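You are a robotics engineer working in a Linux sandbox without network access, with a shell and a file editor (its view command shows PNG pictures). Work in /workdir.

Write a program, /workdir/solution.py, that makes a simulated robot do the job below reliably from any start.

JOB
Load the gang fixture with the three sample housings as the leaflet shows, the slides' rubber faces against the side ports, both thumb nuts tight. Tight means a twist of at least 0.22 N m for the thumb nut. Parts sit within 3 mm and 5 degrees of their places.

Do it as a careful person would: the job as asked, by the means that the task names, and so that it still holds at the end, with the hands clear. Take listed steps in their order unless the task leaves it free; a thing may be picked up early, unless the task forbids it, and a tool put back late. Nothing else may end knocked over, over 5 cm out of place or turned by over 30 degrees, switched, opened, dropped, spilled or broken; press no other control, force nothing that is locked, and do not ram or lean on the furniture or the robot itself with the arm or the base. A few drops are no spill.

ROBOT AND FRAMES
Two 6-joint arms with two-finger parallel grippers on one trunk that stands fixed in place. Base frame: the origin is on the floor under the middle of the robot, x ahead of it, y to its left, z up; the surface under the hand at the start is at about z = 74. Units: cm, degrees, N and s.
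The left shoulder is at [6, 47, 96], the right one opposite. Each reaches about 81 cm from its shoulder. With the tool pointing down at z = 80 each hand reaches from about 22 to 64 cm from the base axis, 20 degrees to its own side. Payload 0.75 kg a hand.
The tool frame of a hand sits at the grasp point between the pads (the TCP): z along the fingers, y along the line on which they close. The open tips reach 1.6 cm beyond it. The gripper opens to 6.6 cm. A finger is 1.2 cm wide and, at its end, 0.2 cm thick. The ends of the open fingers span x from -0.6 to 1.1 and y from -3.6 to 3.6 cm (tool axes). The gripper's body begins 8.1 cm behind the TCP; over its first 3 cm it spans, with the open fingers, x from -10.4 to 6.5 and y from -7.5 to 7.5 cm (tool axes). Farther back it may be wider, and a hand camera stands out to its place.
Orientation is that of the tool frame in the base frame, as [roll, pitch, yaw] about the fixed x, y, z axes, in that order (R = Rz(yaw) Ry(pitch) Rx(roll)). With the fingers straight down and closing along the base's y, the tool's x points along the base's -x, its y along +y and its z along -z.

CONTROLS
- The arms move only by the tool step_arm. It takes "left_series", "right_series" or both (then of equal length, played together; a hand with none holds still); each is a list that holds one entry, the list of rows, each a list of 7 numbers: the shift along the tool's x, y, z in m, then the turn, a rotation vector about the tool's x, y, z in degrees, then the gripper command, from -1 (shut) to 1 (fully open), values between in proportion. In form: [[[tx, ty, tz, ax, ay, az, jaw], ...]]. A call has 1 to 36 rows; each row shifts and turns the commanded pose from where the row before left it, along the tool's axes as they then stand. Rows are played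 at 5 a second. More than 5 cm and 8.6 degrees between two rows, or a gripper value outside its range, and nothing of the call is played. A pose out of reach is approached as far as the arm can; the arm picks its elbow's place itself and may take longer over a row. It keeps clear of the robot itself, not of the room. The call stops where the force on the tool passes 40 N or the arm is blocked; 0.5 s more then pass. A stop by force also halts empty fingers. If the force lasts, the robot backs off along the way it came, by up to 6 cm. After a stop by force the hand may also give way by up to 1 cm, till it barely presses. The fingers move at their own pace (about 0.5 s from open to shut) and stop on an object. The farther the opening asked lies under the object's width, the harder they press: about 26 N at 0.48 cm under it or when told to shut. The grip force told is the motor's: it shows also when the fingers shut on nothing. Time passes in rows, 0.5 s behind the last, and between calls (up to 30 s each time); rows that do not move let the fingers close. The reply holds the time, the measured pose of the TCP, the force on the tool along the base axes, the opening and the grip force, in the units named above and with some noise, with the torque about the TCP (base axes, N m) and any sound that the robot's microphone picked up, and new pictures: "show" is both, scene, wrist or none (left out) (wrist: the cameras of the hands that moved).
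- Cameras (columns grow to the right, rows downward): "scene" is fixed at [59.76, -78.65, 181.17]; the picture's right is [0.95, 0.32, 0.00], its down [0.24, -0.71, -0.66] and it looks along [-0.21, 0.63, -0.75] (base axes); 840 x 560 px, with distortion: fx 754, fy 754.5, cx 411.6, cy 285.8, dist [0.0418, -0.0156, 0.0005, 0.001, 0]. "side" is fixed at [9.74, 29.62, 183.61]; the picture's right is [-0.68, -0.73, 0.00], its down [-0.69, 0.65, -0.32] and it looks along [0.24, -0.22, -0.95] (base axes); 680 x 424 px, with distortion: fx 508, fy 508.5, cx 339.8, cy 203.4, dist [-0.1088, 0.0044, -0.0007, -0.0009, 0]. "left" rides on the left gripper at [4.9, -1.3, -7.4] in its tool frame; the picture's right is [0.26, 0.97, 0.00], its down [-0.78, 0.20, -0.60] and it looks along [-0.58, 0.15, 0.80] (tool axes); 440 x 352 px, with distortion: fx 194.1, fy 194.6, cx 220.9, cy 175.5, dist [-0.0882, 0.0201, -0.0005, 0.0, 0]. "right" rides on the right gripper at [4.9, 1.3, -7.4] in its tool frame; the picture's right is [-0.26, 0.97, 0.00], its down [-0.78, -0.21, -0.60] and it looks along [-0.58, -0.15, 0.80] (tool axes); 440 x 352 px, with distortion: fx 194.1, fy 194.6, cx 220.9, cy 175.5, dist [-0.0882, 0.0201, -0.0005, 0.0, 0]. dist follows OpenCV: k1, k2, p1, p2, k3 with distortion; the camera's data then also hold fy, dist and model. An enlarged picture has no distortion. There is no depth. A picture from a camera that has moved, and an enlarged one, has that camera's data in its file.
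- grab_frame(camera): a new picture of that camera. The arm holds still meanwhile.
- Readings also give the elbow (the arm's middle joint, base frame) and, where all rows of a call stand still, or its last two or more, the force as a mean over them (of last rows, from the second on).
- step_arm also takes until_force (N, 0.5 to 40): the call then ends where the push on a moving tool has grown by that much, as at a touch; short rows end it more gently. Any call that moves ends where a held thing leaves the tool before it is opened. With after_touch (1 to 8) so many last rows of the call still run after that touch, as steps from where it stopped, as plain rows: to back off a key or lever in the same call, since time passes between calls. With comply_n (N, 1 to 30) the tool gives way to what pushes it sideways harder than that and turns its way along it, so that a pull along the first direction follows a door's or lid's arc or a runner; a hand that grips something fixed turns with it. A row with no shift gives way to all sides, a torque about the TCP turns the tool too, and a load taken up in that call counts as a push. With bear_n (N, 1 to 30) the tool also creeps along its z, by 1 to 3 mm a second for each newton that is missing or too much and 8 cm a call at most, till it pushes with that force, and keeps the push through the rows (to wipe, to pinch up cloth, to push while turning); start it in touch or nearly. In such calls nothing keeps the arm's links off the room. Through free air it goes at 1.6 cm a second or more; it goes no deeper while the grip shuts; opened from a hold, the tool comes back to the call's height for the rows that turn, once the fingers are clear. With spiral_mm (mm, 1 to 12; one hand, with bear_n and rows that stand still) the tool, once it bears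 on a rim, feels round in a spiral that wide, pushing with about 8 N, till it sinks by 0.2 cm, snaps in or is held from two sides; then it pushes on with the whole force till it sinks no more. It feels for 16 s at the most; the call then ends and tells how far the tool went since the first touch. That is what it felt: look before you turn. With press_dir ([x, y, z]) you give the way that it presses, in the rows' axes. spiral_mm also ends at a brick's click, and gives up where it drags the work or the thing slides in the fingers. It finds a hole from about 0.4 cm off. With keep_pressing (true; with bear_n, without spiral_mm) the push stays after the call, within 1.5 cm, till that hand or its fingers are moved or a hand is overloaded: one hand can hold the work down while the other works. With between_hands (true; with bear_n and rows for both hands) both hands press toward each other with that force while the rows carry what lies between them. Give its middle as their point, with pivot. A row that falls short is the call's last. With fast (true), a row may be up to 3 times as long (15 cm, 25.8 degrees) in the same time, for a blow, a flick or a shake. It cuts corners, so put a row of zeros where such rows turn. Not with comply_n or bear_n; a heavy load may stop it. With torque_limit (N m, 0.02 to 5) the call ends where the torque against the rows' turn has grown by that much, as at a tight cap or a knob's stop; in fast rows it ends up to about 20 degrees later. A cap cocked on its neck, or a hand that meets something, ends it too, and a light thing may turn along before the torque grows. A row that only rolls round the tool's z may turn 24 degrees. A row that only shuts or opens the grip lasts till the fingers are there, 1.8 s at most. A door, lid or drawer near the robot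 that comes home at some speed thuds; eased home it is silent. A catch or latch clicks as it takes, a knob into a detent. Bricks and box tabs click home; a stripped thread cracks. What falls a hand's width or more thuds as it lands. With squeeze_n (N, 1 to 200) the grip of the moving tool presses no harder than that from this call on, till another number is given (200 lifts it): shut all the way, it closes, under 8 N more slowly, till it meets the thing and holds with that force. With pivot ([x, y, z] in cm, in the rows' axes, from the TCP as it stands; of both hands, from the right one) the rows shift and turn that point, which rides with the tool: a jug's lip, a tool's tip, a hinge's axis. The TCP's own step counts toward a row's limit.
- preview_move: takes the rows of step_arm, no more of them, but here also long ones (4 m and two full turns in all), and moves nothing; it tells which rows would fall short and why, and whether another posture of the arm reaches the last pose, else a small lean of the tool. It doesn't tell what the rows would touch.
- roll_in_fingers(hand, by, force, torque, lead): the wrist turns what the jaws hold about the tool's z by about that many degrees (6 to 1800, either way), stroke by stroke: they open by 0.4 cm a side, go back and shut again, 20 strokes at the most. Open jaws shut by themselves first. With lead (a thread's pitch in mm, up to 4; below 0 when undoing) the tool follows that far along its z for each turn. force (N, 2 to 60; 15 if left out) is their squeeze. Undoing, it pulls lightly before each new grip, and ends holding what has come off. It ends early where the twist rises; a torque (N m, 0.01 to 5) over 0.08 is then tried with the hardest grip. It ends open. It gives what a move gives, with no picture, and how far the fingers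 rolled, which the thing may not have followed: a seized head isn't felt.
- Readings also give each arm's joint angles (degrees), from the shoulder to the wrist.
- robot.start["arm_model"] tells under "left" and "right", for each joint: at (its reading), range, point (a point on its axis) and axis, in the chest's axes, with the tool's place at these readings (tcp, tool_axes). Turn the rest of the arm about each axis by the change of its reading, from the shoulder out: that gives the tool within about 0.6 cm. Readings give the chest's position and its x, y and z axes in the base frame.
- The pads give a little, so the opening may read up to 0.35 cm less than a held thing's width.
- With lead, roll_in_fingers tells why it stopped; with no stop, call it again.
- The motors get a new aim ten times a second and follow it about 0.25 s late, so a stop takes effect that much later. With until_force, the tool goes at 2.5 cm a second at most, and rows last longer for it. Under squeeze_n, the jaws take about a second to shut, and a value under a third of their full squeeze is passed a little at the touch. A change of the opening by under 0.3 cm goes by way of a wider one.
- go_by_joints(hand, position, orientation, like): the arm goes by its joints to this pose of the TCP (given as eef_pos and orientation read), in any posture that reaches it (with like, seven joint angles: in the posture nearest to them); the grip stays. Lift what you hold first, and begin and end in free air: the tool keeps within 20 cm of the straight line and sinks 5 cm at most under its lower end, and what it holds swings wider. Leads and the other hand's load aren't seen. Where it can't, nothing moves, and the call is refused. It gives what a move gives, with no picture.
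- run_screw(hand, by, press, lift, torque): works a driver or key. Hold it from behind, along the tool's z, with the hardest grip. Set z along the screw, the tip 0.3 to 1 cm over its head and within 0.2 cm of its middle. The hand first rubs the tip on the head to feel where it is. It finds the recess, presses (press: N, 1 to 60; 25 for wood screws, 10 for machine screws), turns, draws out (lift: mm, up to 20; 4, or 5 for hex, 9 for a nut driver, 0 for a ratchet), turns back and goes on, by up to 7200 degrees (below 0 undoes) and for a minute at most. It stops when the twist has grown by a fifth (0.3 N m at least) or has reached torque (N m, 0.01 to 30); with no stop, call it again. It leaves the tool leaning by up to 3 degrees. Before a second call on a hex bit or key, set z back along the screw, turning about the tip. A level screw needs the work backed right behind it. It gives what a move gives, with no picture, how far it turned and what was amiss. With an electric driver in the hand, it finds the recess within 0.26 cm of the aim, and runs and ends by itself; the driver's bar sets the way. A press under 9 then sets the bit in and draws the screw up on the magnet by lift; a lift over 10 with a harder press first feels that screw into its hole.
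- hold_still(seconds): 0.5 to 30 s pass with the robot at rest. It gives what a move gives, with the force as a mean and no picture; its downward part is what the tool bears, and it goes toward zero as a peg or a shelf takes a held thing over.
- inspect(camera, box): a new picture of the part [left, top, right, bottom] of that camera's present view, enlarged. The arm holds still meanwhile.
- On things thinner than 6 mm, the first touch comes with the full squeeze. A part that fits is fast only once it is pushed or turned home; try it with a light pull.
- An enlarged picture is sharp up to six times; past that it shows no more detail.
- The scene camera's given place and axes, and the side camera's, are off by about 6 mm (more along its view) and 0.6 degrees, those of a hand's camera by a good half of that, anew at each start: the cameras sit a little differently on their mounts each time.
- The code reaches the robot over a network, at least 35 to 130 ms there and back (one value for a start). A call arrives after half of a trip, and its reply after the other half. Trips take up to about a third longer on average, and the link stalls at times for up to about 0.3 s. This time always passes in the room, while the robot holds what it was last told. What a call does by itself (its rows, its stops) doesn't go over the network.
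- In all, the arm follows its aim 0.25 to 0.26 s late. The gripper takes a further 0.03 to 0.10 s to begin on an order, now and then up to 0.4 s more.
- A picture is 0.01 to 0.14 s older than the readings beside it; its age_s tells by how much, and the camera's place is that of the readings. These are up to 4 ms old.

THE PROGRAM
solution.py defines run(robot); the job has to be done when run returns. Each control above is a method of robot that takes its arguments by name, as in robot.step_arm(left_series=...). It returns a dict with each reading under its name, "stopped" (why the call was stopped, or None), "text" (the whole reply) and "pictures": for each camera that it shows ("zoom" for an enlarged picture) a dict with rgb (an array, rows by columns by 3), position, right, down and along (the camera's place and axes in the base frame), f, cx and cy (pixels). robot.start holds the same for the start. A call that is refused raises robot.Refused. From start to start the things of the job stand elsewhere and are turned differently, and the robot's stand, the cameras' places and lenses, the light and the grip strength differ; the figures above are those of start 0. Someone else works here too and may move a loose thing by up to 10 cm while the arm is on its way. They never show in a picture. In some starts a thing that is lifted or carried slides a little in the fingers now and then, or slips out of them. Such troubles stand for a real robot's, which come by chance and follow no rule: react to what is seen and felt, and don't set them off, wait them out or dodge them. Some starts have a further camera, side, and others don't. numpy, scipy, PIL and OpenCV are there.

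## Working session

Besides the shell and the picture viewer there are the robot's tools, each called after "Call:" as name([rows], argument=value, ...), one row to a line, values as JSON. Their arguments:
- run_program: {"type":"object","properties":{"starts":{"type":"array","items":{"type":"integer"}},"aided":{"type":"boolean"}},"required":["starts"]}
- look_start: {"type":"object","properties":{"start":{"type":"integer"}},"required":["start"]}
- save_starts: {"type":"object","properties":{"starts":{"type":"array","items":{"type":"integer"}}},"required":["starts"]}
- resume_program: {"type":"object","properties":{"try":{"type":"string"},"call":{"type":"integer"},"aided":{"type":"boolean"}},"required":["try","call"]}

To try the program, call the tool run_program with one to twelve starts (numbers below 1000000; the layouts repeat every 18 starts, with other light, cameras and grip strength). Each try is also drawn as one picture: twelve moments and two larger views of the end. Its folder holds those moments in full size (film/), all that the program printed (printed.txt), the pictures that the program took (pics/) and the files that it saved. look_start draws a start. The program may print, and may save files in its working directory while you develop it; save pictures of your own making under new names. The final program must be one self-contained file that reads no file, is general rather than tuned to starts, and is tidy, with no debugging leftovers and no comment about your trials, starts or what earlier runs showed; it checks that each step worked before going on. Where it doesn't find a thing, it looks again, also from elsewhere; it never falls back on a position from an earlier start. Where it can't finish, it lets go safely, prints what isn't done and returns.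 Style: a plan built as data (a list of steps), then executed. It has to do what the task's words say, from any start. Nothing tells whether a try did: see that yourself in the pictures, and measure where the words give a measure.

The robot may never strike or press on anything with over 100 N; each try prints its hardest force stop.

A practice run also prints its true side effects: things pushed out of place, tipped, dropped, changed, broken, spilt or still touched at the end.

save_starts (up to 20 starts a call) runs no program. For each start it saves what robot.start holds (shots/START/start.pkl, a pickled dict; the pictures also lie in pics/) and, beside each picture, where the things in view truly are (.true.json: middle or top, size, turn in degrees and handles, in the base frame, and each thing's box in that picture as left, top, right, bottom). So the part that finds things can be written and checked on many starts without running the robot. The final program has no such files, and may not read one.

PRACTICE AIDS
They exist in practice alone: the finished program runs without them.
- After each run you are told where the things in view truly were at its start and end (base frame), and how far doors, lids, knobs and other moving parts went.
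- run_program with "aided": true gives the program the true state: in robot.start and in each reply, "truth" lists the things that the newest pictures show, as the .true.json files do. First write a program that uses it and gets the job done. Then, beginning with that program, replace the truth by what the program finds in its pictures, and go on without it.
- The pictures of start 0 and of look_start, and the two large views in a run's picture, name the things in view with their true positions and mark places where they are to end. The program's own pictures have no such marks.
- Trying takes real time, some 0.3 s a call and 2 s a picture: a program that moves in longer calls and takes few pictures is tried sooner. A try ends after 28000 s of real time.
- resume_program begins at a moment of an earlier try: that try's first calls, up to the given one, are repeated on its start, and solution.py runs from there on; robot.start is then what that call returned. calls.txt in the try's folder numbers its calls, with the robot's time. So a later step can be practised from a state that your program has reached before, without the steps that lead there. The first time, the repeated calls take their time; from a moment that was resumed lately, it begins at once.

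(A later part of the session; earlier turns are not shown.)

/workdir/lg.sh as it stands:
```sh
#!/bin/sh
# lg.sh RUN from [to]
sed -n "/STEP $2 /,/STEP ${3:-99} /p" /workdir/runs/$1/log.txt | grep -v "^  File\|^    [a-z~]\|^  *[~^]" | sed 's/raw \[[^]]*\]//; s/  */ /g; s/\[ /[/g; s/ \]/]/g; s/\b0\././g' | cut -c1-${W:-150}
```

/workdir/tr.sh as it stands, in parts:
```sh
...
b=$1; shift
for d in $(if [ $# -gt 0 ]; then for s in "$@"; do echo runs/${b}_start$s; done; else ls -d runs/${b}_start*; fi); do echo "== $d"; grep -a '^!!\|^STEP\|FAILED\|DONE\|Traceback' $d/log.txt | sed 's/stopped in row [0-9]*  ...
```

Call:
run_program(starts=[121,139,113,131,116,117,118,114,109,119,123,124], aided=true)

```text
start 121: the program ran to its end; ended at 1544 s after 833 calls; force stops 0; side effects: none; picture: runs/050_start121/film.png
truly, at the start (base frame, cm): sample housing middle [48.1, 32.8, 79.2], turned 141.0 degrees; blanking slide middle [40.4, -11.8, 79.9], turned -92.0 degrees; sealing sleeve middle [28.3, -8.0, 74.9], turned 74.0 degrees; test nipple middle [59.2, -20.7, 75.8], turned -180.0 degrees; sample housing middle [54.4, 47.8, 79.2], turned -170.0 degrees; blanking slide middle [45.2, -12.0, 79.9], turned -92.0 degrees; sealing sleeve middle [30.1, -17.2, 74.9], turned -120.0 degrees; test nipple middle [61.5, 5.7, 75.8], turned 97.0 degrees; sample housing middle [46.0, 57.2, 79.2], turned -170.0 degrees; blanking slide middle [50.0, -12.2, 79.9], turned -92.0 degrees; sealing sleeve middle [59.4, -10.5, 74.9], turned 107.0 degrees; test nipple middle [62.4, 1.0, 75.8], turned 105.0 degrees; clamp bar middle [29.8, 13.5, 74.6], turned -99.0 degrees; thumb nut middle [34.1, 34.5, 74.9], turned 154.0 degrees; thumb nut middle [28.3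, 45.7, 74.9], turned -12.0 degrees; slide holder middle [45.3, -12.0, 75.5], turned -92.0 degrees
truly, at the end (base frame, cm): sample housing middle [45.5, 10.9, 81.4], turned 180.0 degrees; blanking slide middle [53.6, 11.0, 81.5], turned -90.0 degrees; sealing sleeve middle [46.0, 19.8, 84.2], turned 148.0 degrees; test nipple middle [46.0, 19.9, 85.8], turned -120.0 degrees; sample housing middle [45.5, 2.0, 81.4], turned -180.0 degrees; blanking slide middle [53.6, 20.0, 81.5], turned -90.0 degrees; sealing sleeve middle [46.1, 10.9, 84.3], turned -44.0 degrees; test nipple middle [46.1, 10.9, 85.8], turned -144.0 degrees; sample housing middle [45.5, 19.9, 81.4], turned 180.0 degrees; blanking slide middle [53.6, 2.0, 81.5], turned -90.0 degrees; sealing sleeve middle [46.0, 2.0, 84.3], turned 92.0 degrees; test nipple middle [46.0, 2.1, 85.8], turned -32.0 degrees; clamp bar middle [45.9, 11.0, 87.2], turned -90.0 degrees; thumb nut middle [46.0, -4.5, 88.7], turned -11.0 degrees; thumb nut middle [46.0, 26.5, 88.6], turned 96.0 degrees; brown mailer left wall top middle [37.8, -57.3, 74.1], turned to 0.0 degrees (shut 90.0, open 0.0)
truly, parts that move: brown mailer left wall top turns from 90 (shut) to 0 (open) degrees: 0 at the start, 0 to 0 on the way, 0 at the end; brown mailer left inner wall turns from 90 (shut) to 0 (open) degrees: 0 at the start, 0 to 0 on the way, 0 at the end; brown mailer left outer wall turns from 90 (shut) to 0 (open) degrees: -0 at the start, -0 to -0 on the way, -0 at the end
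DONE

start 139: the program ran to its end; ended at 1753 s after 960 calls; force stops 0; side effects: none; picture: runs/050_start139/film.png
truly, at the start (base frame, cm): sample housing middle [48.1, 32.8, 79.2], turned 141.0 degrees; blanking slide middle [40.4, -11.8, 79.9], turned -92.0 degrees; sealing sleeve middle [28.3, -8.0, 74.9], turned 74.0 degrees; test nipple middle [59.2, -20.7, 75.8], turned -180.0 degrees; sample housing middle [54.4, 47.8, 79.2], turned -170.0 degrees; blanking slide middle [45.2, -12.0, 79.9], turned -92.0 degrees; sealing sleeve middle [30.1, -17.2, 74.9], turned -120.0 degrees; test nipple middle [61.5, 5.7, 75.8], turned 97.0 degrees; sample housing middle [46.0, 57.2, 79.2], turned -170.0 degrees; blanking slide middle [50.0, -12.2, 79.9], turned -92.0 degrees; sealing sleeve middle [59.4, -10.5, 74.9], turned 107.0 degrees; test nipple middle [62.4, 1.0, 75.8], turned 105.0 degrees; clamp bar middle [29.8, 13.5, 74.6], turned -99.0 degrees; thumb nut middle [34.1, 34.5, 74.9], turned 154.0 degrees; thumb nut middle [28.3, 45.7, 74.9], turned -12.0 degrees; slide holder middle [45.3, -12.0, 75.5], turned -92.0 degrees
truly, at the end (base frame, cm): sample housing middle [45.5, 11.1, 81.4], turned 180.0 degrees; blanking slide middle [53.6, 11.0, 81.5], turned -90.0 degrees; sealing sleeve middle [46.0, 19.9, 84.2], turned 148.0 degrees; test nipple middle [46.1, 11.1, 85.8], turned 180.0 degrees; sample housing middle [45.6, 1.9, 81.4], turned 180.0 degrees; blanking slide middle [53.6, 20.0, 81.5], turned -90.0 degrees; sealing sleeve middle [46.1, 11.1, 84.3], turned -59.0 degrees; test nipple middle [45.9, 19.9, 85.8], turned -7.0 degrees; sample housing middle [45.4, 19.9, 81.4], turned -180.0 degrees; blanking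 slide middle [53.6, 2.0, 81.5], turned -90.0 degrees; sealing sleeve middle [46.1, 1.9, 84.3], turned 89.0 degrees; test nipple middle [46.1, 1.9, 85.8], turned 103.0 degrees; clamp bar middle [45.9, 11.0, 87.1], turned -90.0 degrees; thumb nut middle [46.0, -4.5, 88.7], turned -111.0 degrees; thumb nut middle [46.0, 26.5, 88.6], turned 72.0 degrees; brown mailer left wall top middle [37.8, -57.3, 74.1], turned to 0.0 degrees (shut 90.0, open 0.0)
truly, parts that move: brown mailer left wall top turns from 90 (shut) to 0 (open) degrees: 0 at the start, 0 to 0 on the way, 0 at the end; brown mailer left back ear turns from 90 (shut) to 0 (open) degrees: 0 at the start, 0 to 0 on the way, 0 at the end; brown mailer left inner wall turns from 90 (shut) to 0 (open) degrees: 0 at the start, 0 to 0 on the way, 0 at the end
DONE

start 113: the program ran to its end; ended at 2061 s after 1123 calls; force stops 0; side effects: none; picture: runs/050_start113/film.png
truly, at the start (base frame, cm): sample housing middle [54.5, 30.7, 79.2], turned 174.0 degrees; blanking slide middle [51.1, -18.6, 79.9], turned -85.0 degrees; sealing sleeve middle [54.0, -38.7, 74.9], turned 85.0 degrees; test nipple middle [43.6, -29.1, 75.8], turned 99.0 degrees; sample housing middle [58.2, 39.6, 79.2], turned 173.0 degrees; blanking slide middle [55.9, -18.2, 79.9], turned -85.0 degrees; sealing sleeve middle [40.2, -20.5, 74.9], turned -146.0 degrees; test nipple middle [34.8, -16.6, 75.8], turned -20.0 degrees; sample housing middle [47.8, 50.1, 79.2], turned -162.0 degrees; blanking slide middle [60.7, -17.9, 79.9], turned -85.0 degrees; sealing sleeve middle [34.1, -34.9, 74.9], turned -90.0 degrees; test nipple middle [63.9, -1.9, 75.8], turned -106.0 degrees; clamp bar middle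 [33.3, 7.3, 74.6], turned -82.0 degrees; thumb nut middle [37.5, 28.2, 74.9], turned -5.0 degrees; thumb nut middle [36.0, 38.2, 74.9], turned 147.0 degrees; nipple holder middle [54.0, -27.0, 75.0], turned -90.0 degrees
truly, at the end (base frame, cm): sample housing middle [50.5, -2.9, 81.4], turned 180.0 degrees; blanking slide middle [58.6, -3.0, 81.5], turned -90.0 degrees; sealing sleeve middle [51.0, 14.9, 84.2], turned -166.0 degrees; test nipple middle [51.1, 6.0, 85.8], turned -141.0 degrees; sample housing middle [50.5, 6.0, 81.4], turned 180.0 degrees; blanking slide middle [58.6, 6.0, 81.5], turned -90.0 degrees; sealing sleeve middle [51.1, -2.9, 84.3], turned -57.0 degrees; test nipple middle [50.9, 14.9, 85.8], turned 35.0 degrees; sample housing middle [50.5, 14.9, 81.4], turned -180.0 degrees; blanking slide middle [58.6, 15.0, 81.5], turned -90.0 degrees; sealing sleeve middle [51.1, 6.0, 84.3], turned 83.0 degrees; test nipple middle [51.1, -2.8, 85.8], turned 85.0 degrees; clamp bar middle [50.9, 6.1, 87.1], turned -90.0 degrees; thumb nut middle [51.0, -9.5, 88.7], turned -90.0 degrees; thumb nut middle [51.0, 21.5, 88.6], turned -117.0 degrees; brown mailer left inner wall middle [42.8, -58.8, 74.1], turned to 0.0 degrees (shut 90.0, open 0.0)
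truly, parts that move: brown mailer left inner wall turns from 90 (shut) to 0 (open) degrees: 0 at the start, 0 to 0 on the way, 0 at the end
DONE

start 131: the program ran to its end; ended at 1554 s after 870 calls; force stops 0; side effects: none; picture: runs/050_start131/film.png
truly, at the start (base frame, cm): sample housing middle [54.5, 30.7, 79.2], turned 174.0 degrees; blanking slide middle [51.1, -18.6, 79.9], turned -85.0 degrees; sealing sleeve middle [54.0, -38.7, 74.9], turned 85.0 degrees; test nipple middle [43.6, -29.1, 75.8], turned 99.0 degrees; sample housing middle [58.2, 39.6, 79.2], turned 173.0 degrees; blanking slide middle [55.9, -18.2, 79.9], turned -85.0 degrees; sealing sleeve middle [40.2, -20.5, 74.9], turned -146.0 degrees; test nipple middle [34.8, -16.6, 75.8], turned -20.0 degrees; sample housing middle [47.8, 50.1, 79.2], turned -162.0 degrees; blanking slide middle [60.7, -17.9, 79.9], turned -85.0 degrees; sealing sleeve middle [34.1, -34.9, 74.9], turned -90.0 degrees; test nipple middle [63.9, -1.9, 75.8], turned -106.0 degrees; clamp bar middle [33.3, 7.3, 74.6], turned -82.0 degrees; thumb nut middle [37.5, 28.2, 74.9], turned -5.0 degrees; thumb nut middle [36.0, 38.2, 74.9], turned 147.0 degrees; nipple holder middle [54.0, -27.0, 75.0], turned -90.0 degrees
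truly, at the end (base frame, cm): sample housing middle [50.5, -3.0, 81.4], turned 180.0 degrees; blanking slide middle [58.6, 15.0, 81.5], turned -90.0 degrees; sealing sleeve middle [51.1, 6.0, 84.3], turned -167.0 degrees; test nipple middle [51.0, 5.9, 85.8], turned -142.0 degrees; sample housing middle [50.5, 6.0, 81.4], turned -179.0 degrees; blanking slide middle [58.6, -3.0, 81.5], turned -90.0 degrees; sealing sleeve middle [50.9, 14.9, 84.2], turned -75.0 degrees; test nipple middle [50.9, 14.9, 85.8], turned 39.0 degrees; sample housing middle [50.4, 14.9, 81.4], turned -180.0 degrees; blanking slide middle [58.6, 6.0, 81.5], turned -90.0 degrees; sealing sleeve middle [50.9, -3.0, 84.3], turned 60.0 degrees; test nipple middle [50.9, -3.0, 85.8], turned -72.0 degrees; clamp bar middle [50.9, 6.1, 87.1], turned -90.0 degrees; thumb nut middle [51.0, -9.5, 88.7], turned -55.0 degrees; thumb nut middle [51.0, 21.5, 88.6], turned -124.0 degrees; brown mailer left inner wall middle [42.8, -58.8, 74.1], turned to 0.0 degrees (shut 90.0, open 0.0)
truly, parts that move: brown mailer left inner wall turns from 90 (shut) to 0 (open) degrees: 0 at the start, 0 to 0 on the way, 0 at the end
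DONE

start 116: the program ran to its end; ended at 1664 s after 849 calls; force stops 0; side effects: none; picture: runs/050_start116/film.png
truly, at the start (base frame, cm): sample housing middle [45.1, 34.8, 79.2], turned -174.0 degrees; blanking slide middle [46.1, -12.5, 79.9], turned -99.0 degrees; sealing sleeve middle [36.2, -26.0, 74.9], turned 167.0 degrees; test nipple middle [48.9, -28.7, 75.8], turned -24.0 degrees; sample housing middle [46.3, 45.9, 79.2], turned 180.0 degrees; blanking slide middle [50.8, -13.2, 79.9], turned -99.0 degrees; sealing sleeve middle [53.9, -33.3, 74.9], turned 82.0 degrees; test nipple middle [39.9, -11.7, 75.8], turned 101.0 degrees; sample housing middle [46.4, 55.6, 79.2], turned -173.0 degrees; blanking slide middle [55.6, -13.9, 79.9], turned -99.0 degrees; sealing sleeve middle [63.2, 5.6, 74.9], turned -109.0 degrees; test nipple middle [37.7, -21.1, 75.8], turned -77.0 degrees; clamp bar middle [29.9, -5.0, 74.6], turned 79.0 degrees; thumb nut middle [30.8, 27.5, 74.9], turned -43.0 degrees; thumb nut middle [32.5, 50.3, 74.9], turned 16.0 degrees; nipple holder middle [49.0, -22.0, 75.0], turned -90.0 degrees
truly, at the end (base frame, cm): sample housing middle [45.5, 11.0, 81.4], turned 180.0 degrees; blanking slide middle [53.6, 11.0, 81.5], turned -90.0 degrees; sealing sleeve middle [45.9, 11.0, 84.3], turned 60.0 degrees; test nipple middle [45.9, 11.0, 85.8], turned 96.0 degrees; sample housing middle [45.5, 2.1, 81.4], turned 180.0 degrees; blanking slide middle [53.6, 20.0, 81.5], turned -90.0 degrees; sealing sleeve middle [46.0, 2.1, 84.3], turned 113.0 degrees; test nipple middle [46.0, 19.9, 85.8], turned 161.0 degrees; sample housing middle [45.5, 19.9, 81.4], turned -180.0 degrees; blanking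 slide middle [53.6, 2.0, 81.5], turned -90.0 degrees; sealing sleeve middle [46.0, 19.9, 84.2], turned -94.0 degrees; test nipple middle [46.0, 2.1, 85.8], turned 5.0 degrees; clamp bar middle [45.9, 11.1, 87.1], turned 90.0 degrees; thumb nut middle [46.0, -4.5, 88.7], turned 137.0 degrees; thumb nut middle [46.0, 26.5, 88.6], turned 88.0 degrees; brown mailer left wall top middle [37.8, -57.3, 74.1], turned to 0.0 degrees (shut 90.0, open 0.0)
truly, parts that move: brown mailer left wall top turns from 90 (shut) to 0 (open) degrees: 0 at the start, 0 to 0 on the way, 0 at the end
DONE

start 117: the program ran to its end; ended at 1796 s after 982 calls; force stops 0; side effects: none; picture: runs/050_start117/film.png
truly, at the start (base frame, cm): sample housing middle [55.2, 33.8, 79.2], turned -177.0 degrees; blanking slide middle [40.6, -13.5, 79.9], turned -90.0 degrees; sealing sleeve middle [60.0, 3.0, 74.9], turned 29.0 degrees; test nipple middle [39.4, -32.2, 75.8], turned 167.0 degrees; sample housing middle [47.8, 47.9, 79.2], turned 171.0 degrees; blanking slide middle [45.4, -13.4, 79.9], turned -90.0 degrees; sealing sleeve middle [33.0, -19.2, 74.9], turned -169.0 degrees; test nipple middle [62.1, -26.2, 75.8], turned 58.0 degrees; sample housing middle [43.5, 57.3, 79.2], turned -6.0 degrees; blanking slide middle [50.2, -13.4, 79.9], turned -90.0 degrees; sealing sleeve middle [57.0, -11.8, 74.9], turned 171.0 degrees; test nipple middle [60.1, 7.9, 75.1], turned 113.0 degrees; clamp bar middle [30.5, 6.2, 74.6], turned -82.0 degrees; thumb nut middle [33.7, 32.1, 74.9], turned -80.0 degrees; thumb nut middle [33.1, 38.5, 74.9], turned -178.0 degrees; slide holder middle [45.5, -13.4, 75.5], turned -90.0 degrees
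truly, at the end (base frame, cm): sample housing middle [45.5, 2.1, 81.4], turned 180.0 degrees; blanking slide middle [53.6, 11.0, 81.5], turned -90.0 degrees; sealing sleeve middle [46.0, 11.1, 84.3], turned 30.0 degrees; test nipple middle [46.1, 2.1, 85.8], turned -61.0 degrees; sample housing middle [45.5, 11.1, 81.4], turned -180.0 degrees; blanking slide middle [53.6, 20.0, 81.5], turned -90.0 degrees; sealing sleeve middle [46.0, 19.9, 84.2], turned 89.0 degrees; test nipple middle [46.0, 11.1, 85.8], turned 59.0 degrees; sample housing middle [45.6, 19.9, 81.4], turned -180.0 degrees; blanking slide middle [53.6, 2.0, 81.5], turned -90.0 degrees; sealing sleeve middle [46.0, 2.1, 84.3], turned 171.0 degrees; test nipple middle [46.0, 19.9, 85.8], turned -40.0 degrees; clamp bar middle [45.9, 11.1, 87.2], turned -90.0 degrees; thumb nut middle [46.0, -4.5, 88.7], turned 34.0 degrees; thumb nut middle [46.0, 26.5, 88.6], turned -92.0 degrees; brown mailer left wall top middle [37.8, -57.3, 74.1], turned to 0.0 degrees (shut 90.0, open 0.0)
truly, parts that move: brown mailer left wall top turns from 90 (shut) to 0 (open) degrees: 0 at the start, 0 to 0 on the way, 0 at the end; brown mailer left inner wall turns from 90 (shut) to 0 (open) degrees: 0 at the start, 0 to 0 on the way, 0 at the end
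DONE

start 118: the program ran to its end; ended at 1532 s after 847 calls; force stops 1, the hardest at 61 N; side effects: none; picture: runs/050_start118/film.png
truly, at the start (base frame, cm): sample housing middle [49.6, 29.8, 79.2], turned -169.0 degrees; blanking slide middle [37.1, -17.6, 79.9], turned -100.0 degrees; sealing sleeve middle [40.3, -29.1, 74.9], turned 8.0 degrees; test nipple middle [30.8, -20.2, 75.8], turned 77.0 degrees; sample housing middle [56.6, 39.2, 79.2], turned 176.0 degrees; blanking slide middle [41.9, -18.4, 79.9], turned -100.0 degrees; sealing sleeve middle [30.2, 8.7, 74.9], turned -161.0 degrees; test nipple middle [58.4, -37.9, 75.8], turned 26.0 degrees; sample housing middle [55.4, 50.5, 79.2], turned -178.0 degrees; blanking slide middle [46.6, -19.2, 79.9], turned -100.0 degrees; sealing sleeve middle [31.0, -13.5, 74.9], turned -3.0 degrees; test nipple middle [66.4, -5.8, 75.8], turned -77.0 degrees; clamp bar middle [36.4, 7.6, 74.6], turned -93.0 degrees; thumb nut middle [34.0, 30.3, 74.9], turned 18.0 degrees; thumb nut middle [35.9, 41.1, 74.9], turned -8.0 degrees; slide holder middle [41.9, -18.4, 75.5], turned -100.0 degrees
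truly, at the end (base frame, cm): sample housing middle [50.6, -2.9, 81.4], turned 180.0 degrees; blanking slide middle [58.6, 6.0, 81.5], turned -90.0 degrees; sealing sleeve middle [51.1, -2.9, 84.3], turned -90.0 degrees; test nipple middle [51.0, 15.0, 85.8], turned 167.0 degrees; sample housing middle [50.6, 5.9, 81.4], turned 180.0 degrees; blanking slide middle [58.6, -3.0, 81.5], turned -90.0 degrees; sealing sleeve middle [51.1, 15.1, 84.2], turned -104.0 degrees; test nipple middle [51.1, 6.0, 85.8], turned 11.0 degrees; sample housing middle [50.5, 15.1, 81.4], turned -180.0 degrees; blanking slide middle [58.6, 15.0, 81.5], turned -90.0 degrees; sealing sleeve middle [51.1, 6.0, 84.3], turned 59.0 degrees; test nipple middle [51.1, -2.9, 85.8], turned 50.0 degrees; clamp bar middle [50.9, 5.9, 87.1], turned -90.0 degrees; thumb nut middle [51.0, -9.5, 88.7], turned -43.0 degrees; thumb nut middle [51.0, 21.5, 88.6], turned 92.0 degrees; brown mailer left inner wall middle [42.8, -58.8, 74.1], turned to 0.0 degrees (shut 90.0, open 0.0)
truly, parts that move: brown mailer left inner wall turns from 90 (shut) to 0 (open) degrees: 0 at the start, 0 to 0 on the way, 0 at the end
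DONE

start 114: the program ran to its end; ended at 1378 s after 801 calls; force stops 0; side effects: none; picture: runs/050_start114/film.png
truly, at the start (base frame, cm): sample housing middle [52.9, 45.2, 79.2], turned 170.0 degrees; blanking slide middle [37.2, -4.6, 79.9], turned -81.0 degrees; sealing sleeve middle [41.1, -17.3, 74.9], turned -74.0 degrees; test nipple middle [30.7, 0.4, 75.8], turned 149.0 degrees; sample housing middle [50.3, 55.4, 79.2], turned 174.0 degrees; blanking slide middle [41.9, -3.8, 79.9], turned -81.0 degrees; sealing sleeve middle [61.2, -18.3, 74.9], turned 91.0 degrees; test nipple middle [61.2, -8.6, 75.8], turned -55.0 degrees; sample housing middle [38.6, 65.3, 79.2], turned -18.0 degrees; blanking slide middle [46.7, -3.1, 79.9], turned -81.0 degrees; sealing sleeve middle [37.0, -22.6, 74.9], turned -33.0 degrees; test nipple middle [62.5, 5.5, 75.8], turned 88.0 degrees; clamp bar middle [24.6, 2.3, 74.6], turned -85.0 degrees; thumb nut middle [27.0, 29.5, 74.9], turned -127.0 degrees; thumb nut middle [36.1, 47.1, 74.9], turned 180.0 degrees; slide holder middle [42.0, -3.8, 75.5], turned -81.0 degrees
truly, at the end (base frame, cm): sample housing middle [45.5, 12.1, 81.4], turned 180.0 degrees; blanking slide middle [53.6, 21.0, 81.5], turned -90.0 degrees; sealing sleeve middle [45.9, 30.1, 84.2], turned 31.0 degrees; test nipple middle [45.9, 30.1, 85.8], turned 180.0 degrees; sample housing middle [45.4, 21.0, 81.4], turned -180.0 degrees; blanking slide middle [53.6, 30.0, 81.5], turned -90.0 degrees; sealing sleeve middle [46.0, 12.2, 84.3], turned 134.0 degrees; test nipple middle [46.0, 12.2, 85.8], turned -24.0 degrees; sample housing middle [45.4, 30.1, 81.4], turned -180.0 degrees; blanking slide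 middle [53.6, 12.0, 81.5], turned -90.0 degrees; sealing sleeve middle [45.9, 21.0, 84.3], turned 88.0 degrees; test nipple middle [45.9, 21.1, 85.8], turned 162.0 degrees; clamp bar middle [45.9, 21.1, 87.1], turned -90.0 degrees; thumb nut middle [46.0, 36.5, 88.6], turned 118.0 degrees; thumb nut middle [46.0, 5.5, 88.7], turned 150.0 degrees; brown mailer middle [37.8, -63.0, 74.1], turned -90.0 degrees
truly, parts that move: brown mailer left back ear turns from 90 (shut) to 0 (open) degrees: 0 at the start, 0 to 0 on the way, 0 at the end; brown mailer left outer wall turns from 90 (shut) to 0 (open) degrees: -0 at the start, -0 to -0 on the way, -0 at the end
DONE

start 109: the program ran to its end; ended at 1087 s after 510 calls; force stops 0; side effects: none; picture: runs/050_start109/film.png
truly, at the start (base frame, cm): sample housing middle [67.3, 25.6, 79.2], turned -16.0 degrees; blanking slide middle [50.9, -24.2, 79.9], turned -95.0 degrees; sealing sleeve middle [52.3, -43.2, 74.9], turned 135.0 degrees; test nipple middle [36.7, -5.9, 75.8], turned -167.0 degrees; sample housing middle [60.9, 36.8, 79.2], turned -13.0 degrees; blanking slide middle [55.7, -24.6, 79.9], turned -95.0 degrees; sealing sleeve middle [68.7, -41.8, 74.9], turned 145.0 degrees; test nipple middle [44.9, -36.7, 75.8], turned 54.0 degrees; sample housing middle [57.0, 46.8, 79.2], turned 174.0 degrees; blanking slide middle [60.5, -25.0, 79.9], turned -95.0 degrees; sealing sleeve middle [37.2, -20.3, 74.9], turned -130.0 degrees; test nipple middle [60.8, -19.0, 75.1], turned 9.0 degrees; clamp bar middle [42.0, 0.4, 74.6], turned -88.0 degrees; thumb nut middle [41.3, 28.0, 74.9], turned -116.0 degrees; thumb nut middle [46.1, 35.9, 74.9], turned -27.0 degrees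; slide holder middle [55.7, -24.6, 75.5], turned -95.0 degrees
truly, at the end (base frame, cm): sample housing middle [67.3, 25.6, 79.2], turned -16.0 degrees; blanking slide middle [50.9, -24.2, 79.9], turned -95.0 degrees; sealing sleeve middle [52.3, -43.2, 74.9], turned 135.0 degrees; test nipple middle [36.7, -5.9, 75.8], turned -167.0 degrees; sample housing middle [55.6, 1.1, 81.4], turned 180.0 degrees; blanking slide middle [42.2, -15.2, 79.3], turned -135.0 degrees; sealing sleeve middle [68.7, -41.8, 74.9], turned 145.0 degrees; test nipple middle [44.9, -36.7, 75.8], turned 54.0 degrees; sample housing middle [57.0, 46.8, 79.2], turned 174.0 degrees; blanking slide middle [43.8, -3.0, 79.3], turned -90.0 degrees; sealing sleeve middle [37.2, -20.3, 74.9], turned -130.0 degrees; test nipple middle [51.4, -19.2, 75.1], turned -169.0 degrees; clamp bar middle [43.7, 19.7, 74.6], turned -120.0 degrees; thumb nut middle [41.3, 28.0, 74.9], turned -116.0 degrees; thumb nut middle [46.1, 35.9, 74.9], turned -27.0 degrees; leaflet middle [78.8, -8.7, 87.3], turned -87.0 degrees
truly, parts that move: brown mailer left inner wall turns from 90 (shut) to 0 (open) degrees: 0 at the start, 0 to 0 on the way, 0 at the end
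FAILED step 6 right housing

start 119: the program ran to its end; ended at 1993 s after 1215 calls; force stops 0; side effects: none; picture: runs/050_start119/film.png
truly, at the start (base frame, cm): sample housing middle [56.1, 24.1, 79.2], turned -157.0 degrees; blanking slide middle [54.3, -23.9, 79.9], turned -97.0 degrees; sealing sleeve middle [47.6, -42.1, 74.9], turned -86.0 degrees; test nipple middle [57.9, -43.1, 75.8], turned 166.0 degrees; sample housing middle [59.0, 34.3, 79.2], turned 177.0 degrees; blanking slide middle [59.0, -24.4, 79.9], turned -97.0 degrees; sealing sleeve middle [43.8, -27.3, 74.9], turned -106.0 degrees; test nipple middle [36.8, -22.4, 75.8], turned -64.0 degrees; sample housing middle [61.4, 46.4, 79.2], turned 180.0 degrees; blanking slide middle [63.8, -25.0, 79.9], turned -97.0 degrees; sealing sleeve middle [71.5, -18.0, 74.9], turned 127.0 degrees; test nipple middle [72.3, -23.0, 75.8], turned 105.0 degrees; clamp bar middle [39.1, 6.3, 74.6], turned -94.0 degrees; thumb nut middle [47.9, 36.4, 74.9], turned 175.0 degrees; thumb nut middle [39.6, 33.8, 74.9], turned -128.0 degrees; slide holder middle [59.1, -24.4, 75.5], turned -97.0 degrees
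truly, at the end (base frame, cm): sample housing middle [55.5, 9.9, 81.4], turned 180.0 degrees; blanking slide middle [63.6, 10.0, 81.5], turned -90.0 degrees; sealing sleeve middle [56.0, 1.1, 84.3], turned -163.0 degrees; test nipple middle [55.9, 10.0, 85.8], turned 136.0 degrees; sample housing middle [55.5, -7.9, 81.4], turned -180.0 degrees; blanking slide middle [63.6, 1.0, 81.5], turned -90.0 degrees; sealing sleeve middle [55.9, 10.0, 84.2], turned 163.0 degrees; test nipple middle [56.0, 1.2, 85.8], turned -154.0 degrees; sample housing middle [55.5, 1.1, 81.4], turned 180.0 degrees; blanking slide middle [63.6, -8.0, 81.5], turned -89.0 degrees; sealing sleeve middle [56.1, -7.9, 84.3], turned 111.0 degrees; test nipple middle [56.1, -7.8, 85.8], turned 105.0 degrees; clamp bar middle [55.9, 1.0, 87.2], turned -90.0 degrees; thumb nut middle [56.0, -14.5, 88.7], turned 103.0 degrees; thumb nut middle [56.0, 16.5, 88.6], turned -12.0 degrees; brown mailer left inner wall middle [47.8, -63.8, 74.1], turned to 0.0 degrees (shut 90.0, open 0.0)
truly, parts that move: brown mailer left inner wall turns from 90 (shut) to 0 (open) degrees: 0 at the start, 0 to 0 on the way, 0 at the end
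DONE

start 123: the program ran to its end; ended at 1368 s after 808 calls; force stops 1, the hardest at 40 N; side effects: none; picture: runs/050_start123/film.png
truly, at the start (base frame, cm): sample housing middle [48.1, 34.3, 79.2], turned 176.0 degrees; blanking slide middle [42.9, -13.2, 79.9], turned -86.0 degrees; sealing sleeve middle [64.8, -10.5, 74.9], turned -145.0 degrees; test nipple middle [36.7, -16.6, 75.8], turned -97.0 degrees; sample housing middle [49.6, 43.2, 79.2], turned -172.0 degrees; blanking slide middle [47.7, -12.8, 79.9], turned -86.0 degrees; sealing sleeve middle [43.4, -33.5, 74.9], turned -6.0 degrees; test nipple middle [31.4, 0.2, 75.8], turned -60.0 degrees; sample housing middle [38.5, 52.6, 79.2], turned 171.0 degrees; blanking slide middle [52.5, -12.5, 79.9], turned -86.0 degrees; sealing sleeve middle [29.0, -12.9, 74.9], turned 15.0 degrees; test nipple middle [60.1, -5.5, 75.8], turned 104.0 degrees; clamp bar middle [34.8, 21.6, 74.6], turned -87.0 degrees; thumb nut middle [27.9, 34.9, 74.9], turned 123.0 degrees; thumb nut middle [30.4, 43.4, 74.9], turned -113.0 degrees; slide holder middle [47.7, -12.8, 75.5], turned -86.0 degrees
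truly, at the end (base frame, cm): sample housing middle [45.5, 11.1, 81.4], turned -180.0 degrees; blanking slide middle [53.6, 11.0, 81.5], turned -90.0 degrees; sealing sleeve middle [45.9, 1.9, 84.3], turned -161.0 degrees; test nipple middle [46.0, 1.9, 85.8], turned -157.0 degrees; sample housing middle [45.4, 2.0, 81.4], turned -180.0 degrees; blanking slide middle [53.6, 20.0, 81.5], turned -90.0 degrees; sealing sleeve middle [46.0, 11.1, 84.3], turned -120.0 degrees; test nipple middle [46.1, 19.9, 85.8], turned -60.0 degrees; sample housing middle [45.5, 20.0, 81.4], turned -180.0 degrees; blanking slide middle [53.6, 2.0, 81.5], turned -90.0 degrees; test nipple middle [46.0, 11.1, 85.8], turned 119.0 degrees; clamp bar middle [45.9, 11.1, 87.1], turned -90.0 degrees; thumb nut middle [46.0, -4.5, 88.7], turned -160.0 degrees; thumb nut middle [46.0, 26.5, 88.6], turned -163.0 degrees; brown mailer left wall top middle [37.8, -57.3, 74.1], turned to 0.0 degrees (shut 90.0, open 0.0); brown mailer left inner wall middle [37.8, -53.8, 74.1], turned to 0.0 degrees (shut 90.0, open 0.0)
truly, parts that move: brown mailer left wall top turns from 90 (shut) to 0 (open) degrees: 0 at the start, 0 to 0 on the way, 0 at the end; brown mailer left inner wall turns from 90 (shut) to 0 (open) degrees: 0 at the start, 0 to 0 on the way, 0 at the end
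DONE

start 124: the program ran to its end; ended at 1374 s after 759 calls; force stops 0; side effects: none; picture: runs/050_start124/film.png
truly, at the start (base frame, cm): sample housing middle [49.3, 33.4, 79.2], turned -18.0 degrees; blanking slide middle [44.6, -14.0, 79.9], turned -84.0 degrees; sealing sleeve middle [49.7, -33.0, 74.9], turned 148.0 degrees; test nipple middle [33.1, -9.1, 75.8], turned 142.0 degrees; sample housing middle [51.2, 43.9, 79.2], turned 179.0 degrees; blanking slide middle [49.4, -13.5, 79.9], turned -84.0 degrees; sealing sleeve middle [69.8, -17.4, 74.9], turned -171.0 degrees; test nipple middle [32.3, -13.8, 75.8], turned -92.0 degrees; sample housing middle [68.4, 48.7, 79.2], turned 147.0 degrees; blanking slide middle [54.2, -13.0, 79.9], turned -84.0 degrees; sealing sleeve middle [37.3, -13.8, 74.9], turned -5.0 degrees; test nipple middle [38.2, -23.2, 75.8], turned 25.0 degrees; clamp bar middle [24.8, 11.7, 74.6], turned -91.0 degrees; thumb nut middle [32.4, 24.3, 74.9], turned 124.0 degrees; thumb nut middle [29.4, 37.4, 74.9], turned 128.0 degrees; slide holder middle [49.4, -13.5, 75.5], turned -84.0 degrees
truly, at the end (base frame, cm): sample housing middle [45.5, 11.0, 81.4], turned 180.0 degrees; blanking slide middle [53.6, 11.0, 81.5], turned -90.0 degrees; sealing sleeve middle [46.1, 11.0, 84.3], turned 65.0 degrees; test nipple middle [45.9, 19.8, 85.8], turned -173.0 degrees; sample housing middle [45.6, 2.1, 81.4], turned 180.0 degrees; blanking slide middle [53.6, 20.0, 81.5], turned -91.0 degrees; sealing sleeve middle [46.1, 2.1, 84.3], turned 174.0 degrees; test nipple middle [46.1, 11.0, 85.8], turned -77.0 degrees; sample housing middle [45.4, 19.9, 81.4], turned 180.0 degrees; blanking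 slide middle [53.6, 2.0, 81.5], turned -90.0 degrees; sealing sleeve middle [45.9, 19.9, 84.2], turned -96.0 degrees; test nipple middle [46.0, 2.1, 85.8], turned -20.0 degrees; clamp bar middle [45.9, 11.0, 87.2], turned -90.0 degrees; thumb nut middle [46.0, -4.5, 88.7], turned 43.0 degrees; thumb nut middle [46.0, 26.5, 88.6], turned -128.0 degrees; brown mailer left wall top middle [37.8, -57.3, 74.1], turned to 0.0 degrees (shut 90.0, open 0.0)
truly, parts that move: brown mailer left wall top turns from 90 (shut) to 0 (open) degrees: 0 at the start, 0 to 0 on the way, 0 at the end; brown mailer left inner wall turns from 90 (shut) to 0 (open) degrees: 0 at the start, 0 to 0 on the way, 0 at the end
DONE
```

```bash
cd /workdir && cp -r src src_ctx17 && W=170 ./lg.sh 050_start109 3 | grep -E "STEP|carry|!!|found|TRUTH|width|FAILED" | cut -c1-170 | head -90
```

```text
STEP 3 fetch bar t 171.5 cpu 52.1 MB 250
 carry left bar [-14.99 -.62 .] to None [-13. 18.5 .] sweep None tilt 8 yaw 180 w 3.0 cost 15.05 t 118.6
 width 2.99 3.0 [-.01 .01 -.05]
 TRUTH bar centre [-13.3 18.7 .6] believed [-13.3 18.66 .47] foot .0 yaw -120.0 tilt 0
STEP 4 fetch sleeve nipple t 204.8 cpu 53.16 MB 250
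 carry right slide [3.58 -26.03 .52] to None [6.31 -19.27 1.52] sweep [-20.7 . .] tilt 23 yaw 90 w 4.38 cost 10.02 t 181.1
 width 4.35 4.38 [.09 .11 .11]
 TRUTH slide centre [-1.3 -25.6 5.9] believed [6.46 -19.3 13.18] foot .6 yaw -95.0 tilt 0
 carry right slide [6.63 -19.2 7.88] to None [-13. -4. .] sweep None tilt 23 yaw 90 w 4.38 cost 15.26 t 271.7
 TRUTH slide centre [-13.2 -4. 5.3] believed [-13.07 -4.05 5.22] foot .0 yaw -90.0 tilt 0
 found [.15 -.99 -.05 .64 -18.68 1.3]
 TRUTH nipple centre [.9 -20.5 1.1] believed [.92 -20.5 1.21] foot -.4 yaw -171.0 tilt 90
 TRUTH nipple centre [-12.1 -37.7 1.8] believed [.92 -20.5 1.21] foot .0 yaw 54.0 tilt 0
 TRUTH nipple centre [-20.3 -6.9 1.8] believed [.92 -20.5 1.21] foot .0 yaw -167.0 tilt 0
 carry right slide [-1.15 -25.7 .49] to None [3.38 -19.2 1.52] sweep [-14.7 . .] tilt 16 yaw 90 w 4.38 cost 11.78 t 353.4
 width 4.37 4.38 [.02 -.01 .12]
 TRUTH slide centre [-6.1 -25.2 5.9] believed [3.47 -19.15 13.23] foot .6 yaw -95.0 tilt 0
 carry right slide [3.52 -19.15 7.93] to None [-14.5 -16. .] sweep None tilt 16 yaw 90 w 4.38 cost 15.44 t 412.0
 TRUTH slide centre [-14.5 -15.7 5.3] believed [-14.43 -15.85 5.2] foot .0 yaw -135.0 tilt 0
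 found [.1 -.99 -.04 -2.45 -18.33 1.24]
 TRUTH nipple centre [-2.3 -20.1 1.1] believed [-2.27 -20.17 1.16] foot .0 yaw 6.0 tilt 90
 TRUTH nipple centre [-12.1 -37.7 1.8] believed [-2.27 -20.17 1.16] foot .0 yaw 54.0 tilt 0
 TRUTH nipple centre [-20.3 -6.9 1.8] believed [-2.27 -20.17 1.16] foot .0 yaw -167.0 tilt 0
 carry right slide [-14.4 -15.87 -.1] to None [.01 -19.05 1.52] sweep [-11.7 . .] tilt 16 yaw 180 w 1.2 cost 11.98 t 468.9
 width 1.15 1.2 [.12 .11 .15]
 TRUTH slide centre [-11.2 -19.3 13.] believed [-.48 -19.64 16.13] foot 7.7 yaw -80.0 tilt 0
 carry right slide [-.57 -19.66 10.83] to None [-14.5 -16. .] sweep None tilt 16 yaw 180 w 1.2 cost 14.95 t 541.6
 TRUTH slide centre [-14.8 -16.2 5.3] believed [-14.62 -16.16 5.18] foot .0 yaw -135.0 tilt 0
 found [.19 -.98 -.04 -5.99 -18.52 1.23]
 TRUTH nipple centre [-5.6 -20.2 1.1] believed [-5.64 -20.33 1.16] foot -.2 yaw -169.0 tilt 90
 TRUTH nipple centre [-12.1 -37.7 1.8] believed [-5.64 -20.33 1.16] foot .0 yaw 54.0 tilt 0
 TRUTH nipple centre [-20.3 -6.9 1.8] believed [-5.64 -20.33 1.16] foot .0 yaw -167.0 tilt 0
STEP 5 fetch nut t 593.0 cpu 105.13 MB 305
STEP 6 load right housing t 593.0 cpu 105.29 MB 305
 carry left housing [-1.62 45.86 .] to middle housing [-1.5 . 2.2] sweep None tilt 30 yaw 90 w 3.08 cost 15.68 t 589.2
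 TRUTH housing centre [. 45.8 5.2] believed [-.57 45.83 5.07] foot .0 yaw 174.0 tilt 0
 TRUTH housing centre [3.9 35.8 5.2] believed [-.57 45.83 5.07] foot .0 yaw -13.0 tilt 0
 TRUTH housing centre [10.3 24.6 5.2] believed [-.57 45.83 5.07] foot .0 yaw -16.0 tilt 0
!! load: a housing is not where it was t 602.3
 found [. . 1. -.09 45.81 .]
 TRUTH housing centre [. 45.8 5.2] believed [-.07 45.8 5.18] foot .0 yaw 174.0 tilt 0
 TRUTH housing centre [3.9 35.8 5.2] believed [-.07 45.8 5.18] foot .0 yaw -13.0 tilt 0
 TRUTH housing centre [10.3 24.6 5.2] believed [-.07 45.8 5.18] foot .0 yaw -16.0 tilt 0
 carry left housing [3.96 35.72 .] to None [-17.5 37.98 .] sweep None tilt 8 yaw -90 w 3.08 cost 22.69 t 683.5
 width 3.16 3.08 [-.05 -.07 .02]
 TRUTH housing centre [-17.6 38.1 5.2] believed [-17.53 38.1 5.13] foot .0 yaw -91.0 tilt 0
 carry left housing [-17.54 38.09 -.05] to middle housing [-1.5 . 2.2] sweep None tilt 30 yaw -90 w 3.08 cost 15.26 t 709.6
 width 3.11 3.08 [-.12 . -.03]
 TRUTH housing centre [-1.5 . 7.4] believed [-1.48 . 7.38] foot 2.2 yaw 179.0 tilt 0
 carry right housing [-1.5 . 2.2] to right housing [-1.5 -9. 2.2] sweep None tilt 36 yaw 90 w 3.08 cost 5.45 t 679.3
 TRUTH housing centre [-1.4 .1 7.4] believed [-1.56 -.06 7.42] foot 2.2 yaw 180.0 tilt 0
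 TRUTH housing centre [10.3 24.6 5.2] believed [-1.56 -.06 7.42] foot .0 yaw -16.0 tilt 0
 TRUTH housing centre [. 45.8 5.2] believed [-1.56 -.06 7.42] foot .0 yaw 174.0 tilt 0
!! load: the right hand has met something t 773.7
!! load: a housing cannot be gripped where it seems to be t 778.6
 found [. . 1. 10.24 24.61 .]
 TRUTH housing centre [10.3 24.6 5.2] believed [10.22 24.62 5.18] foot .0 yaw -16.0 tilt 0
 TRUTH housing centre [. 45.8 5.2] believed [10.22 24.62 5.18] foot .0 yaw 174.0 tilt 0
 TRUTH housing centre [-1.4 .1 7.4] believed [10.22 24.62 5.18] foot 2.2 yaw 180.0 tilt 0
!! load: a housing cannot be gripped where it seems to be t 791.4
 found [. . 1. 10.26 24.61 .]
 TRUTH housing centre [10.3 24.6 5.2] believed [10.25 24.61 5.18] foot .0 yaw -16.0 tilt 0
 TRUTH housing centre [. 45.8 5.2] believed [10.25 24.61 5.18] foot .0 yaw 174.0 tilt 0
 TRUTH housing centre [-1.4 .1 7.4] believed [10.25 24.61 5.18] foot 2.2 yaw 180.0 tilt 0
!! load: a housing cannot be gripped where it seems to be t 813.2
 found [. . 1. 10.21 24.53 .]
 TRUTH housing centre [10.3 24.6 5.2] believed [10.19 24.54 5.18] foot .0 yaw -16.0 tilt 0
 TRUTH housing centre [. 45.8 5.2] believed [10.19 24.54 5.18] foot .0 yaw 174.0 tilt 0
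 TRUTH housing centre [-1.4 .1 7.4] believed [10.19 24.54 5.18] foot 2.2 yaw 180.0 tilt 0
!! load: a housing cannot be gripped where it seems to be t 821.9
 found [.01 .02 1. 10.2 24.47 -.08]
 TRUTH housing centre [10.3 24.6 5.2] believed [10.23 24.6 5.1] foot .0 yaw -16.0 tilt 0
 TRUTH housing centre [. 45.8 5.2] believed [10.23 24.6 5.1] foot .0 yaw 174.0 tilt 0
 TRUTH housing centre [-1.4 .1 7.4] believed [10.23 24.6 5.1] foot 2.2 yaw 180.0 tilt 0
!! load: a housing cannot be gripped where it seems to be t 898.8
 found [. . 1. 10.24 24.55 .]
 TRUTH housing centre [10.3 24.6 5.2] believed [10.22 24.55 5.18] foot .0 yaw -16.0 tilt 0
 TRUTH housing centre [. 45.8 5.2] believed [10.22 24.55 5.18] foot .0 yaw 174.0 tilt 0
 TRUTH housing centre [-1.4 .1 7.4] believed [10.22 24.55 5.18] foot 2.2 yaw 180.0 tilt 0
!! load: a housing cannot be gripped where it seems to be t 914.7
 found [. . 1. 10.23 24.6 .]
 TRUTH housing centre [10.3 24.6 5.2] believed [10.21 24.61 5.18] foot .0 yaw -16.0 tilt 0
 TRUTH housing centre [. 45.8 5.2] believed [10.21 24.61 5.18] foot .0 yaw 174.0 tilt 0
 TRUTH housing centre [-1.4 .1 7.4] believed [10.21 24.61 5.18] foot 2.2 yaw 180.0 tilt 0
!! load: a housing cannot be gripped where it seems to be t 1001.8
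 found [.02 .03 1. 10.13 24.33 -.08]
 TRUTH housing centre [10.3 24.6 5.2] believed [10.21 24.52 5.09] foot .0 yaw -16.0 tilt 0
 TRUTH housing centre [. 45.8 5.2] believed [10.21 24.52 5.09] foot .0 yaw 174.0 tilt 0
 TRUTH housing centre [-1.4 .1 7.4] believed [10.21 24.52 5.09] foot 2.2 yaw 180.0 tilt 0
!! load: a housing cannot be gripped where it seems to be t 1036.4
```

```bash
cd /workdir && for s in 121 139 113 131 116 117 118 114 119 123 124; do echo "== $s"; grep -E "!!" runs/050_start$s/log.txt | sed 's/; the commanded.*t /; t /; s/: stopped in row/ row/' | cut -c1-150; done
```

```text
== 121
!! fetch: the nipple has slid in the fingers t 168.7
!! load: a nipple is not where it was t 678.9
!! The left nut takes 0.3 N m after 6.8 turns. t 1359.2
!! tighten: the right arm was stopped row 35 (right hand): the held thing left the tool; t 1418.5
!! The right nut takes 0.3 N m after 6.4 turns. t 1473.5
!! The left nut takes 0.3 N m after 6.9 turns. t 1504.9
!! The right nut takes 0.3 N m after 6.4 turns. t 1534.4
== 139
!! load: the left arm was stopped row 4 (left hand): the held thing left the tool; t 650.3
!! a slide has left the fingers t 651.5
!! load: the left arm was stopped row 13 (left hand): the held thing left the tool; t 929.6
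!! a nipple has left the fingers t 930.8
!! load: the nipple has slid in the fingers t 1048.0
!! The left nut takes 0.3 N m after 6.8 turns. t 1545.6
!! The right nut takes 0.3 N m after 6.1 turns. t 1677.1
!! The left nut takes 0.3 N m after 6.9 turns. t 1708.5
!! The right nut takes 0.3 N m after 6.1 turns. t 1743.3
== 113
!! fetch: the right arm was stopped row 1 (right hand): the held thing left the tool; t 237.7
!! a slide has left the fingers t 239.9
!! fetch: the slide has slid in the fingers t 374.0
!! load: the right arm was stopped row 5 (right hand): the held thing left the tool; t 680.6
!! a housing has left the fingers t 682.8
!! load: the right arm was stopped row 3 (right hand): the held thing left the tool; t 1032.4
!! a slide has left the fingers t 1034.6
!! load: a sleeve was missed t 1122.2
!! load: the nipple has slid in the fingers t 1306.9
!! The left nut takes 0.3 N m after 6.7 turns. t 1913.1
!! The right nut takes 0.3 N m after 6.0 turns. t 1994.5
!! The left nut takes 0.3 N m after 6.7 turns. t 2022.2
!! The right nut takes 0.3 N m after 6.1 turns. t 2051.9
== 131
!! The left nut takes 0.3 N m after 6.7 turns. t 1401.2
!! The right nut takes 0.3 N m after 6.0 turns. t 1479.4
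!! The left nut takes 0.3 N m after 6.8 turns. t 1510.5
!! The right nut takes 0.3 N m after 6.0 turns. t 1543.8
== 116
!! load: the left arm was stopped row 2 (left hand): the held thing left the tool; t 323.4
!! a housing has left the fingers t 324.6
!! load: the slide has slid in the fingers t 624.9
!! The left nut takes 0.3 N m after 6.7 turns. t 1506.8
!! The right nut takes 0.3 N m after 6.1 turns. t 1595.1
!! The left nut takes 0.3 N m after 6.8 turns. t 1625.3
!! The right nut takes 0.3 N m after 6.1 turns. t 1653.8
== 117
!! fetch: the slide has slid in the fingers t 383.8
!! load: the housing has slid in the fingers t 478.7
!! load: a slide is not where it was t 577.3
!! load: the slide has slid in the fingers t 609.1
!! load: the slide has slid in the fingers t 773.9
!! The left nut takes 0.3 N m after 6.7 turns. t 1638.7
!! The right nut takes 0.3 N m after 6.0 turns. t 1718.7
!! The left nut takes 0.3 N m after 6.7 turns. t 1748.9
!! The right nut takes 0.3 N m after 6.0 turns. t 1786.0
== 118
!! load: the slide has slid in the fingers t 510.4
!! load: a nipple is not where it was t 868.0
!! The left nut takes 0.3 N m after 6.8 turns. t 1361.4
!! tighten: the right arm was stopped row 9 (right hand): the force on the tool passed its limit at 61 N (the readings are from after the stop); t 143
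!! The right nut takes 0.3 N m after 6.2 turns. t 1461.0
!! The left nut takes 0.3 N m after 6.8 turns. t 1488.5
!! The right nut takes 0.3 N m after 6.3 turns. t 1523.3
== 114
!! load: the slide has slid in the fingers t 401.3
!! The left nut takes 0.3 N m after 6.8 turns. t 1236.5
!! The right nut takes 0.3 N m after 6.2 turns. t 1320.2
!! The left nut takes 0.3 N m after 6.8 turns. t 1343.7
!! The right nut takes 0.3 N m after 6.3 turns. t 1369.8
== 119
!! load: the slide has slid in the fingers t 392.4
!! load: a slide is not where it was t 413.2
!! load: the slide has slid in the fingers t 447.3
!! load: the slide has slid in the fingers t 610.0
!! load: a slide is not where it was t 630.9
!! load: the slide has slid in the fingers t 878.0
!! The left nut takes 0.3 N m after 6.7 turns. t 1840.2
!! The right nut takes 0.3 N m after 6.0 turns. t 1925.0
!! The left nut takes 0.3 N m after 6.8 turns. t 1954.4
!! The right nut takes 0.3 N m after 6.0 turns. t 1983.8
== 123
!! run_down: the right arm was stopped row 16 (right hand): the force on the tool passed its limit at 40 N (the readings are from after the stop); t 9
!! The left nut takes 0.3 N m after 7.2 turns. t 1206.0
!! tighten: the right arm has not got to where it was sent t 1224.6
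!! The right nut takes 0.3 N m after 6.1 turns. t 1300.7
!! The left nut takes 0.3 N m after 7.3 turns. t 1330.0
!! The right nut takes 0.3 N m after 6.2 turns. t 1357.8
== 124
!! The left nut takes 0.3 N m after 6.8 turns. t 1217.4
!! The right nut takes 0.3 N m after 5.9 turns. t 1301.4
!! The left nut takes 0.3 N m after 6.8 turns. t 1332.1
!! The right nut takes 0.3 N m after 6.0 turns. t 1363.6
```

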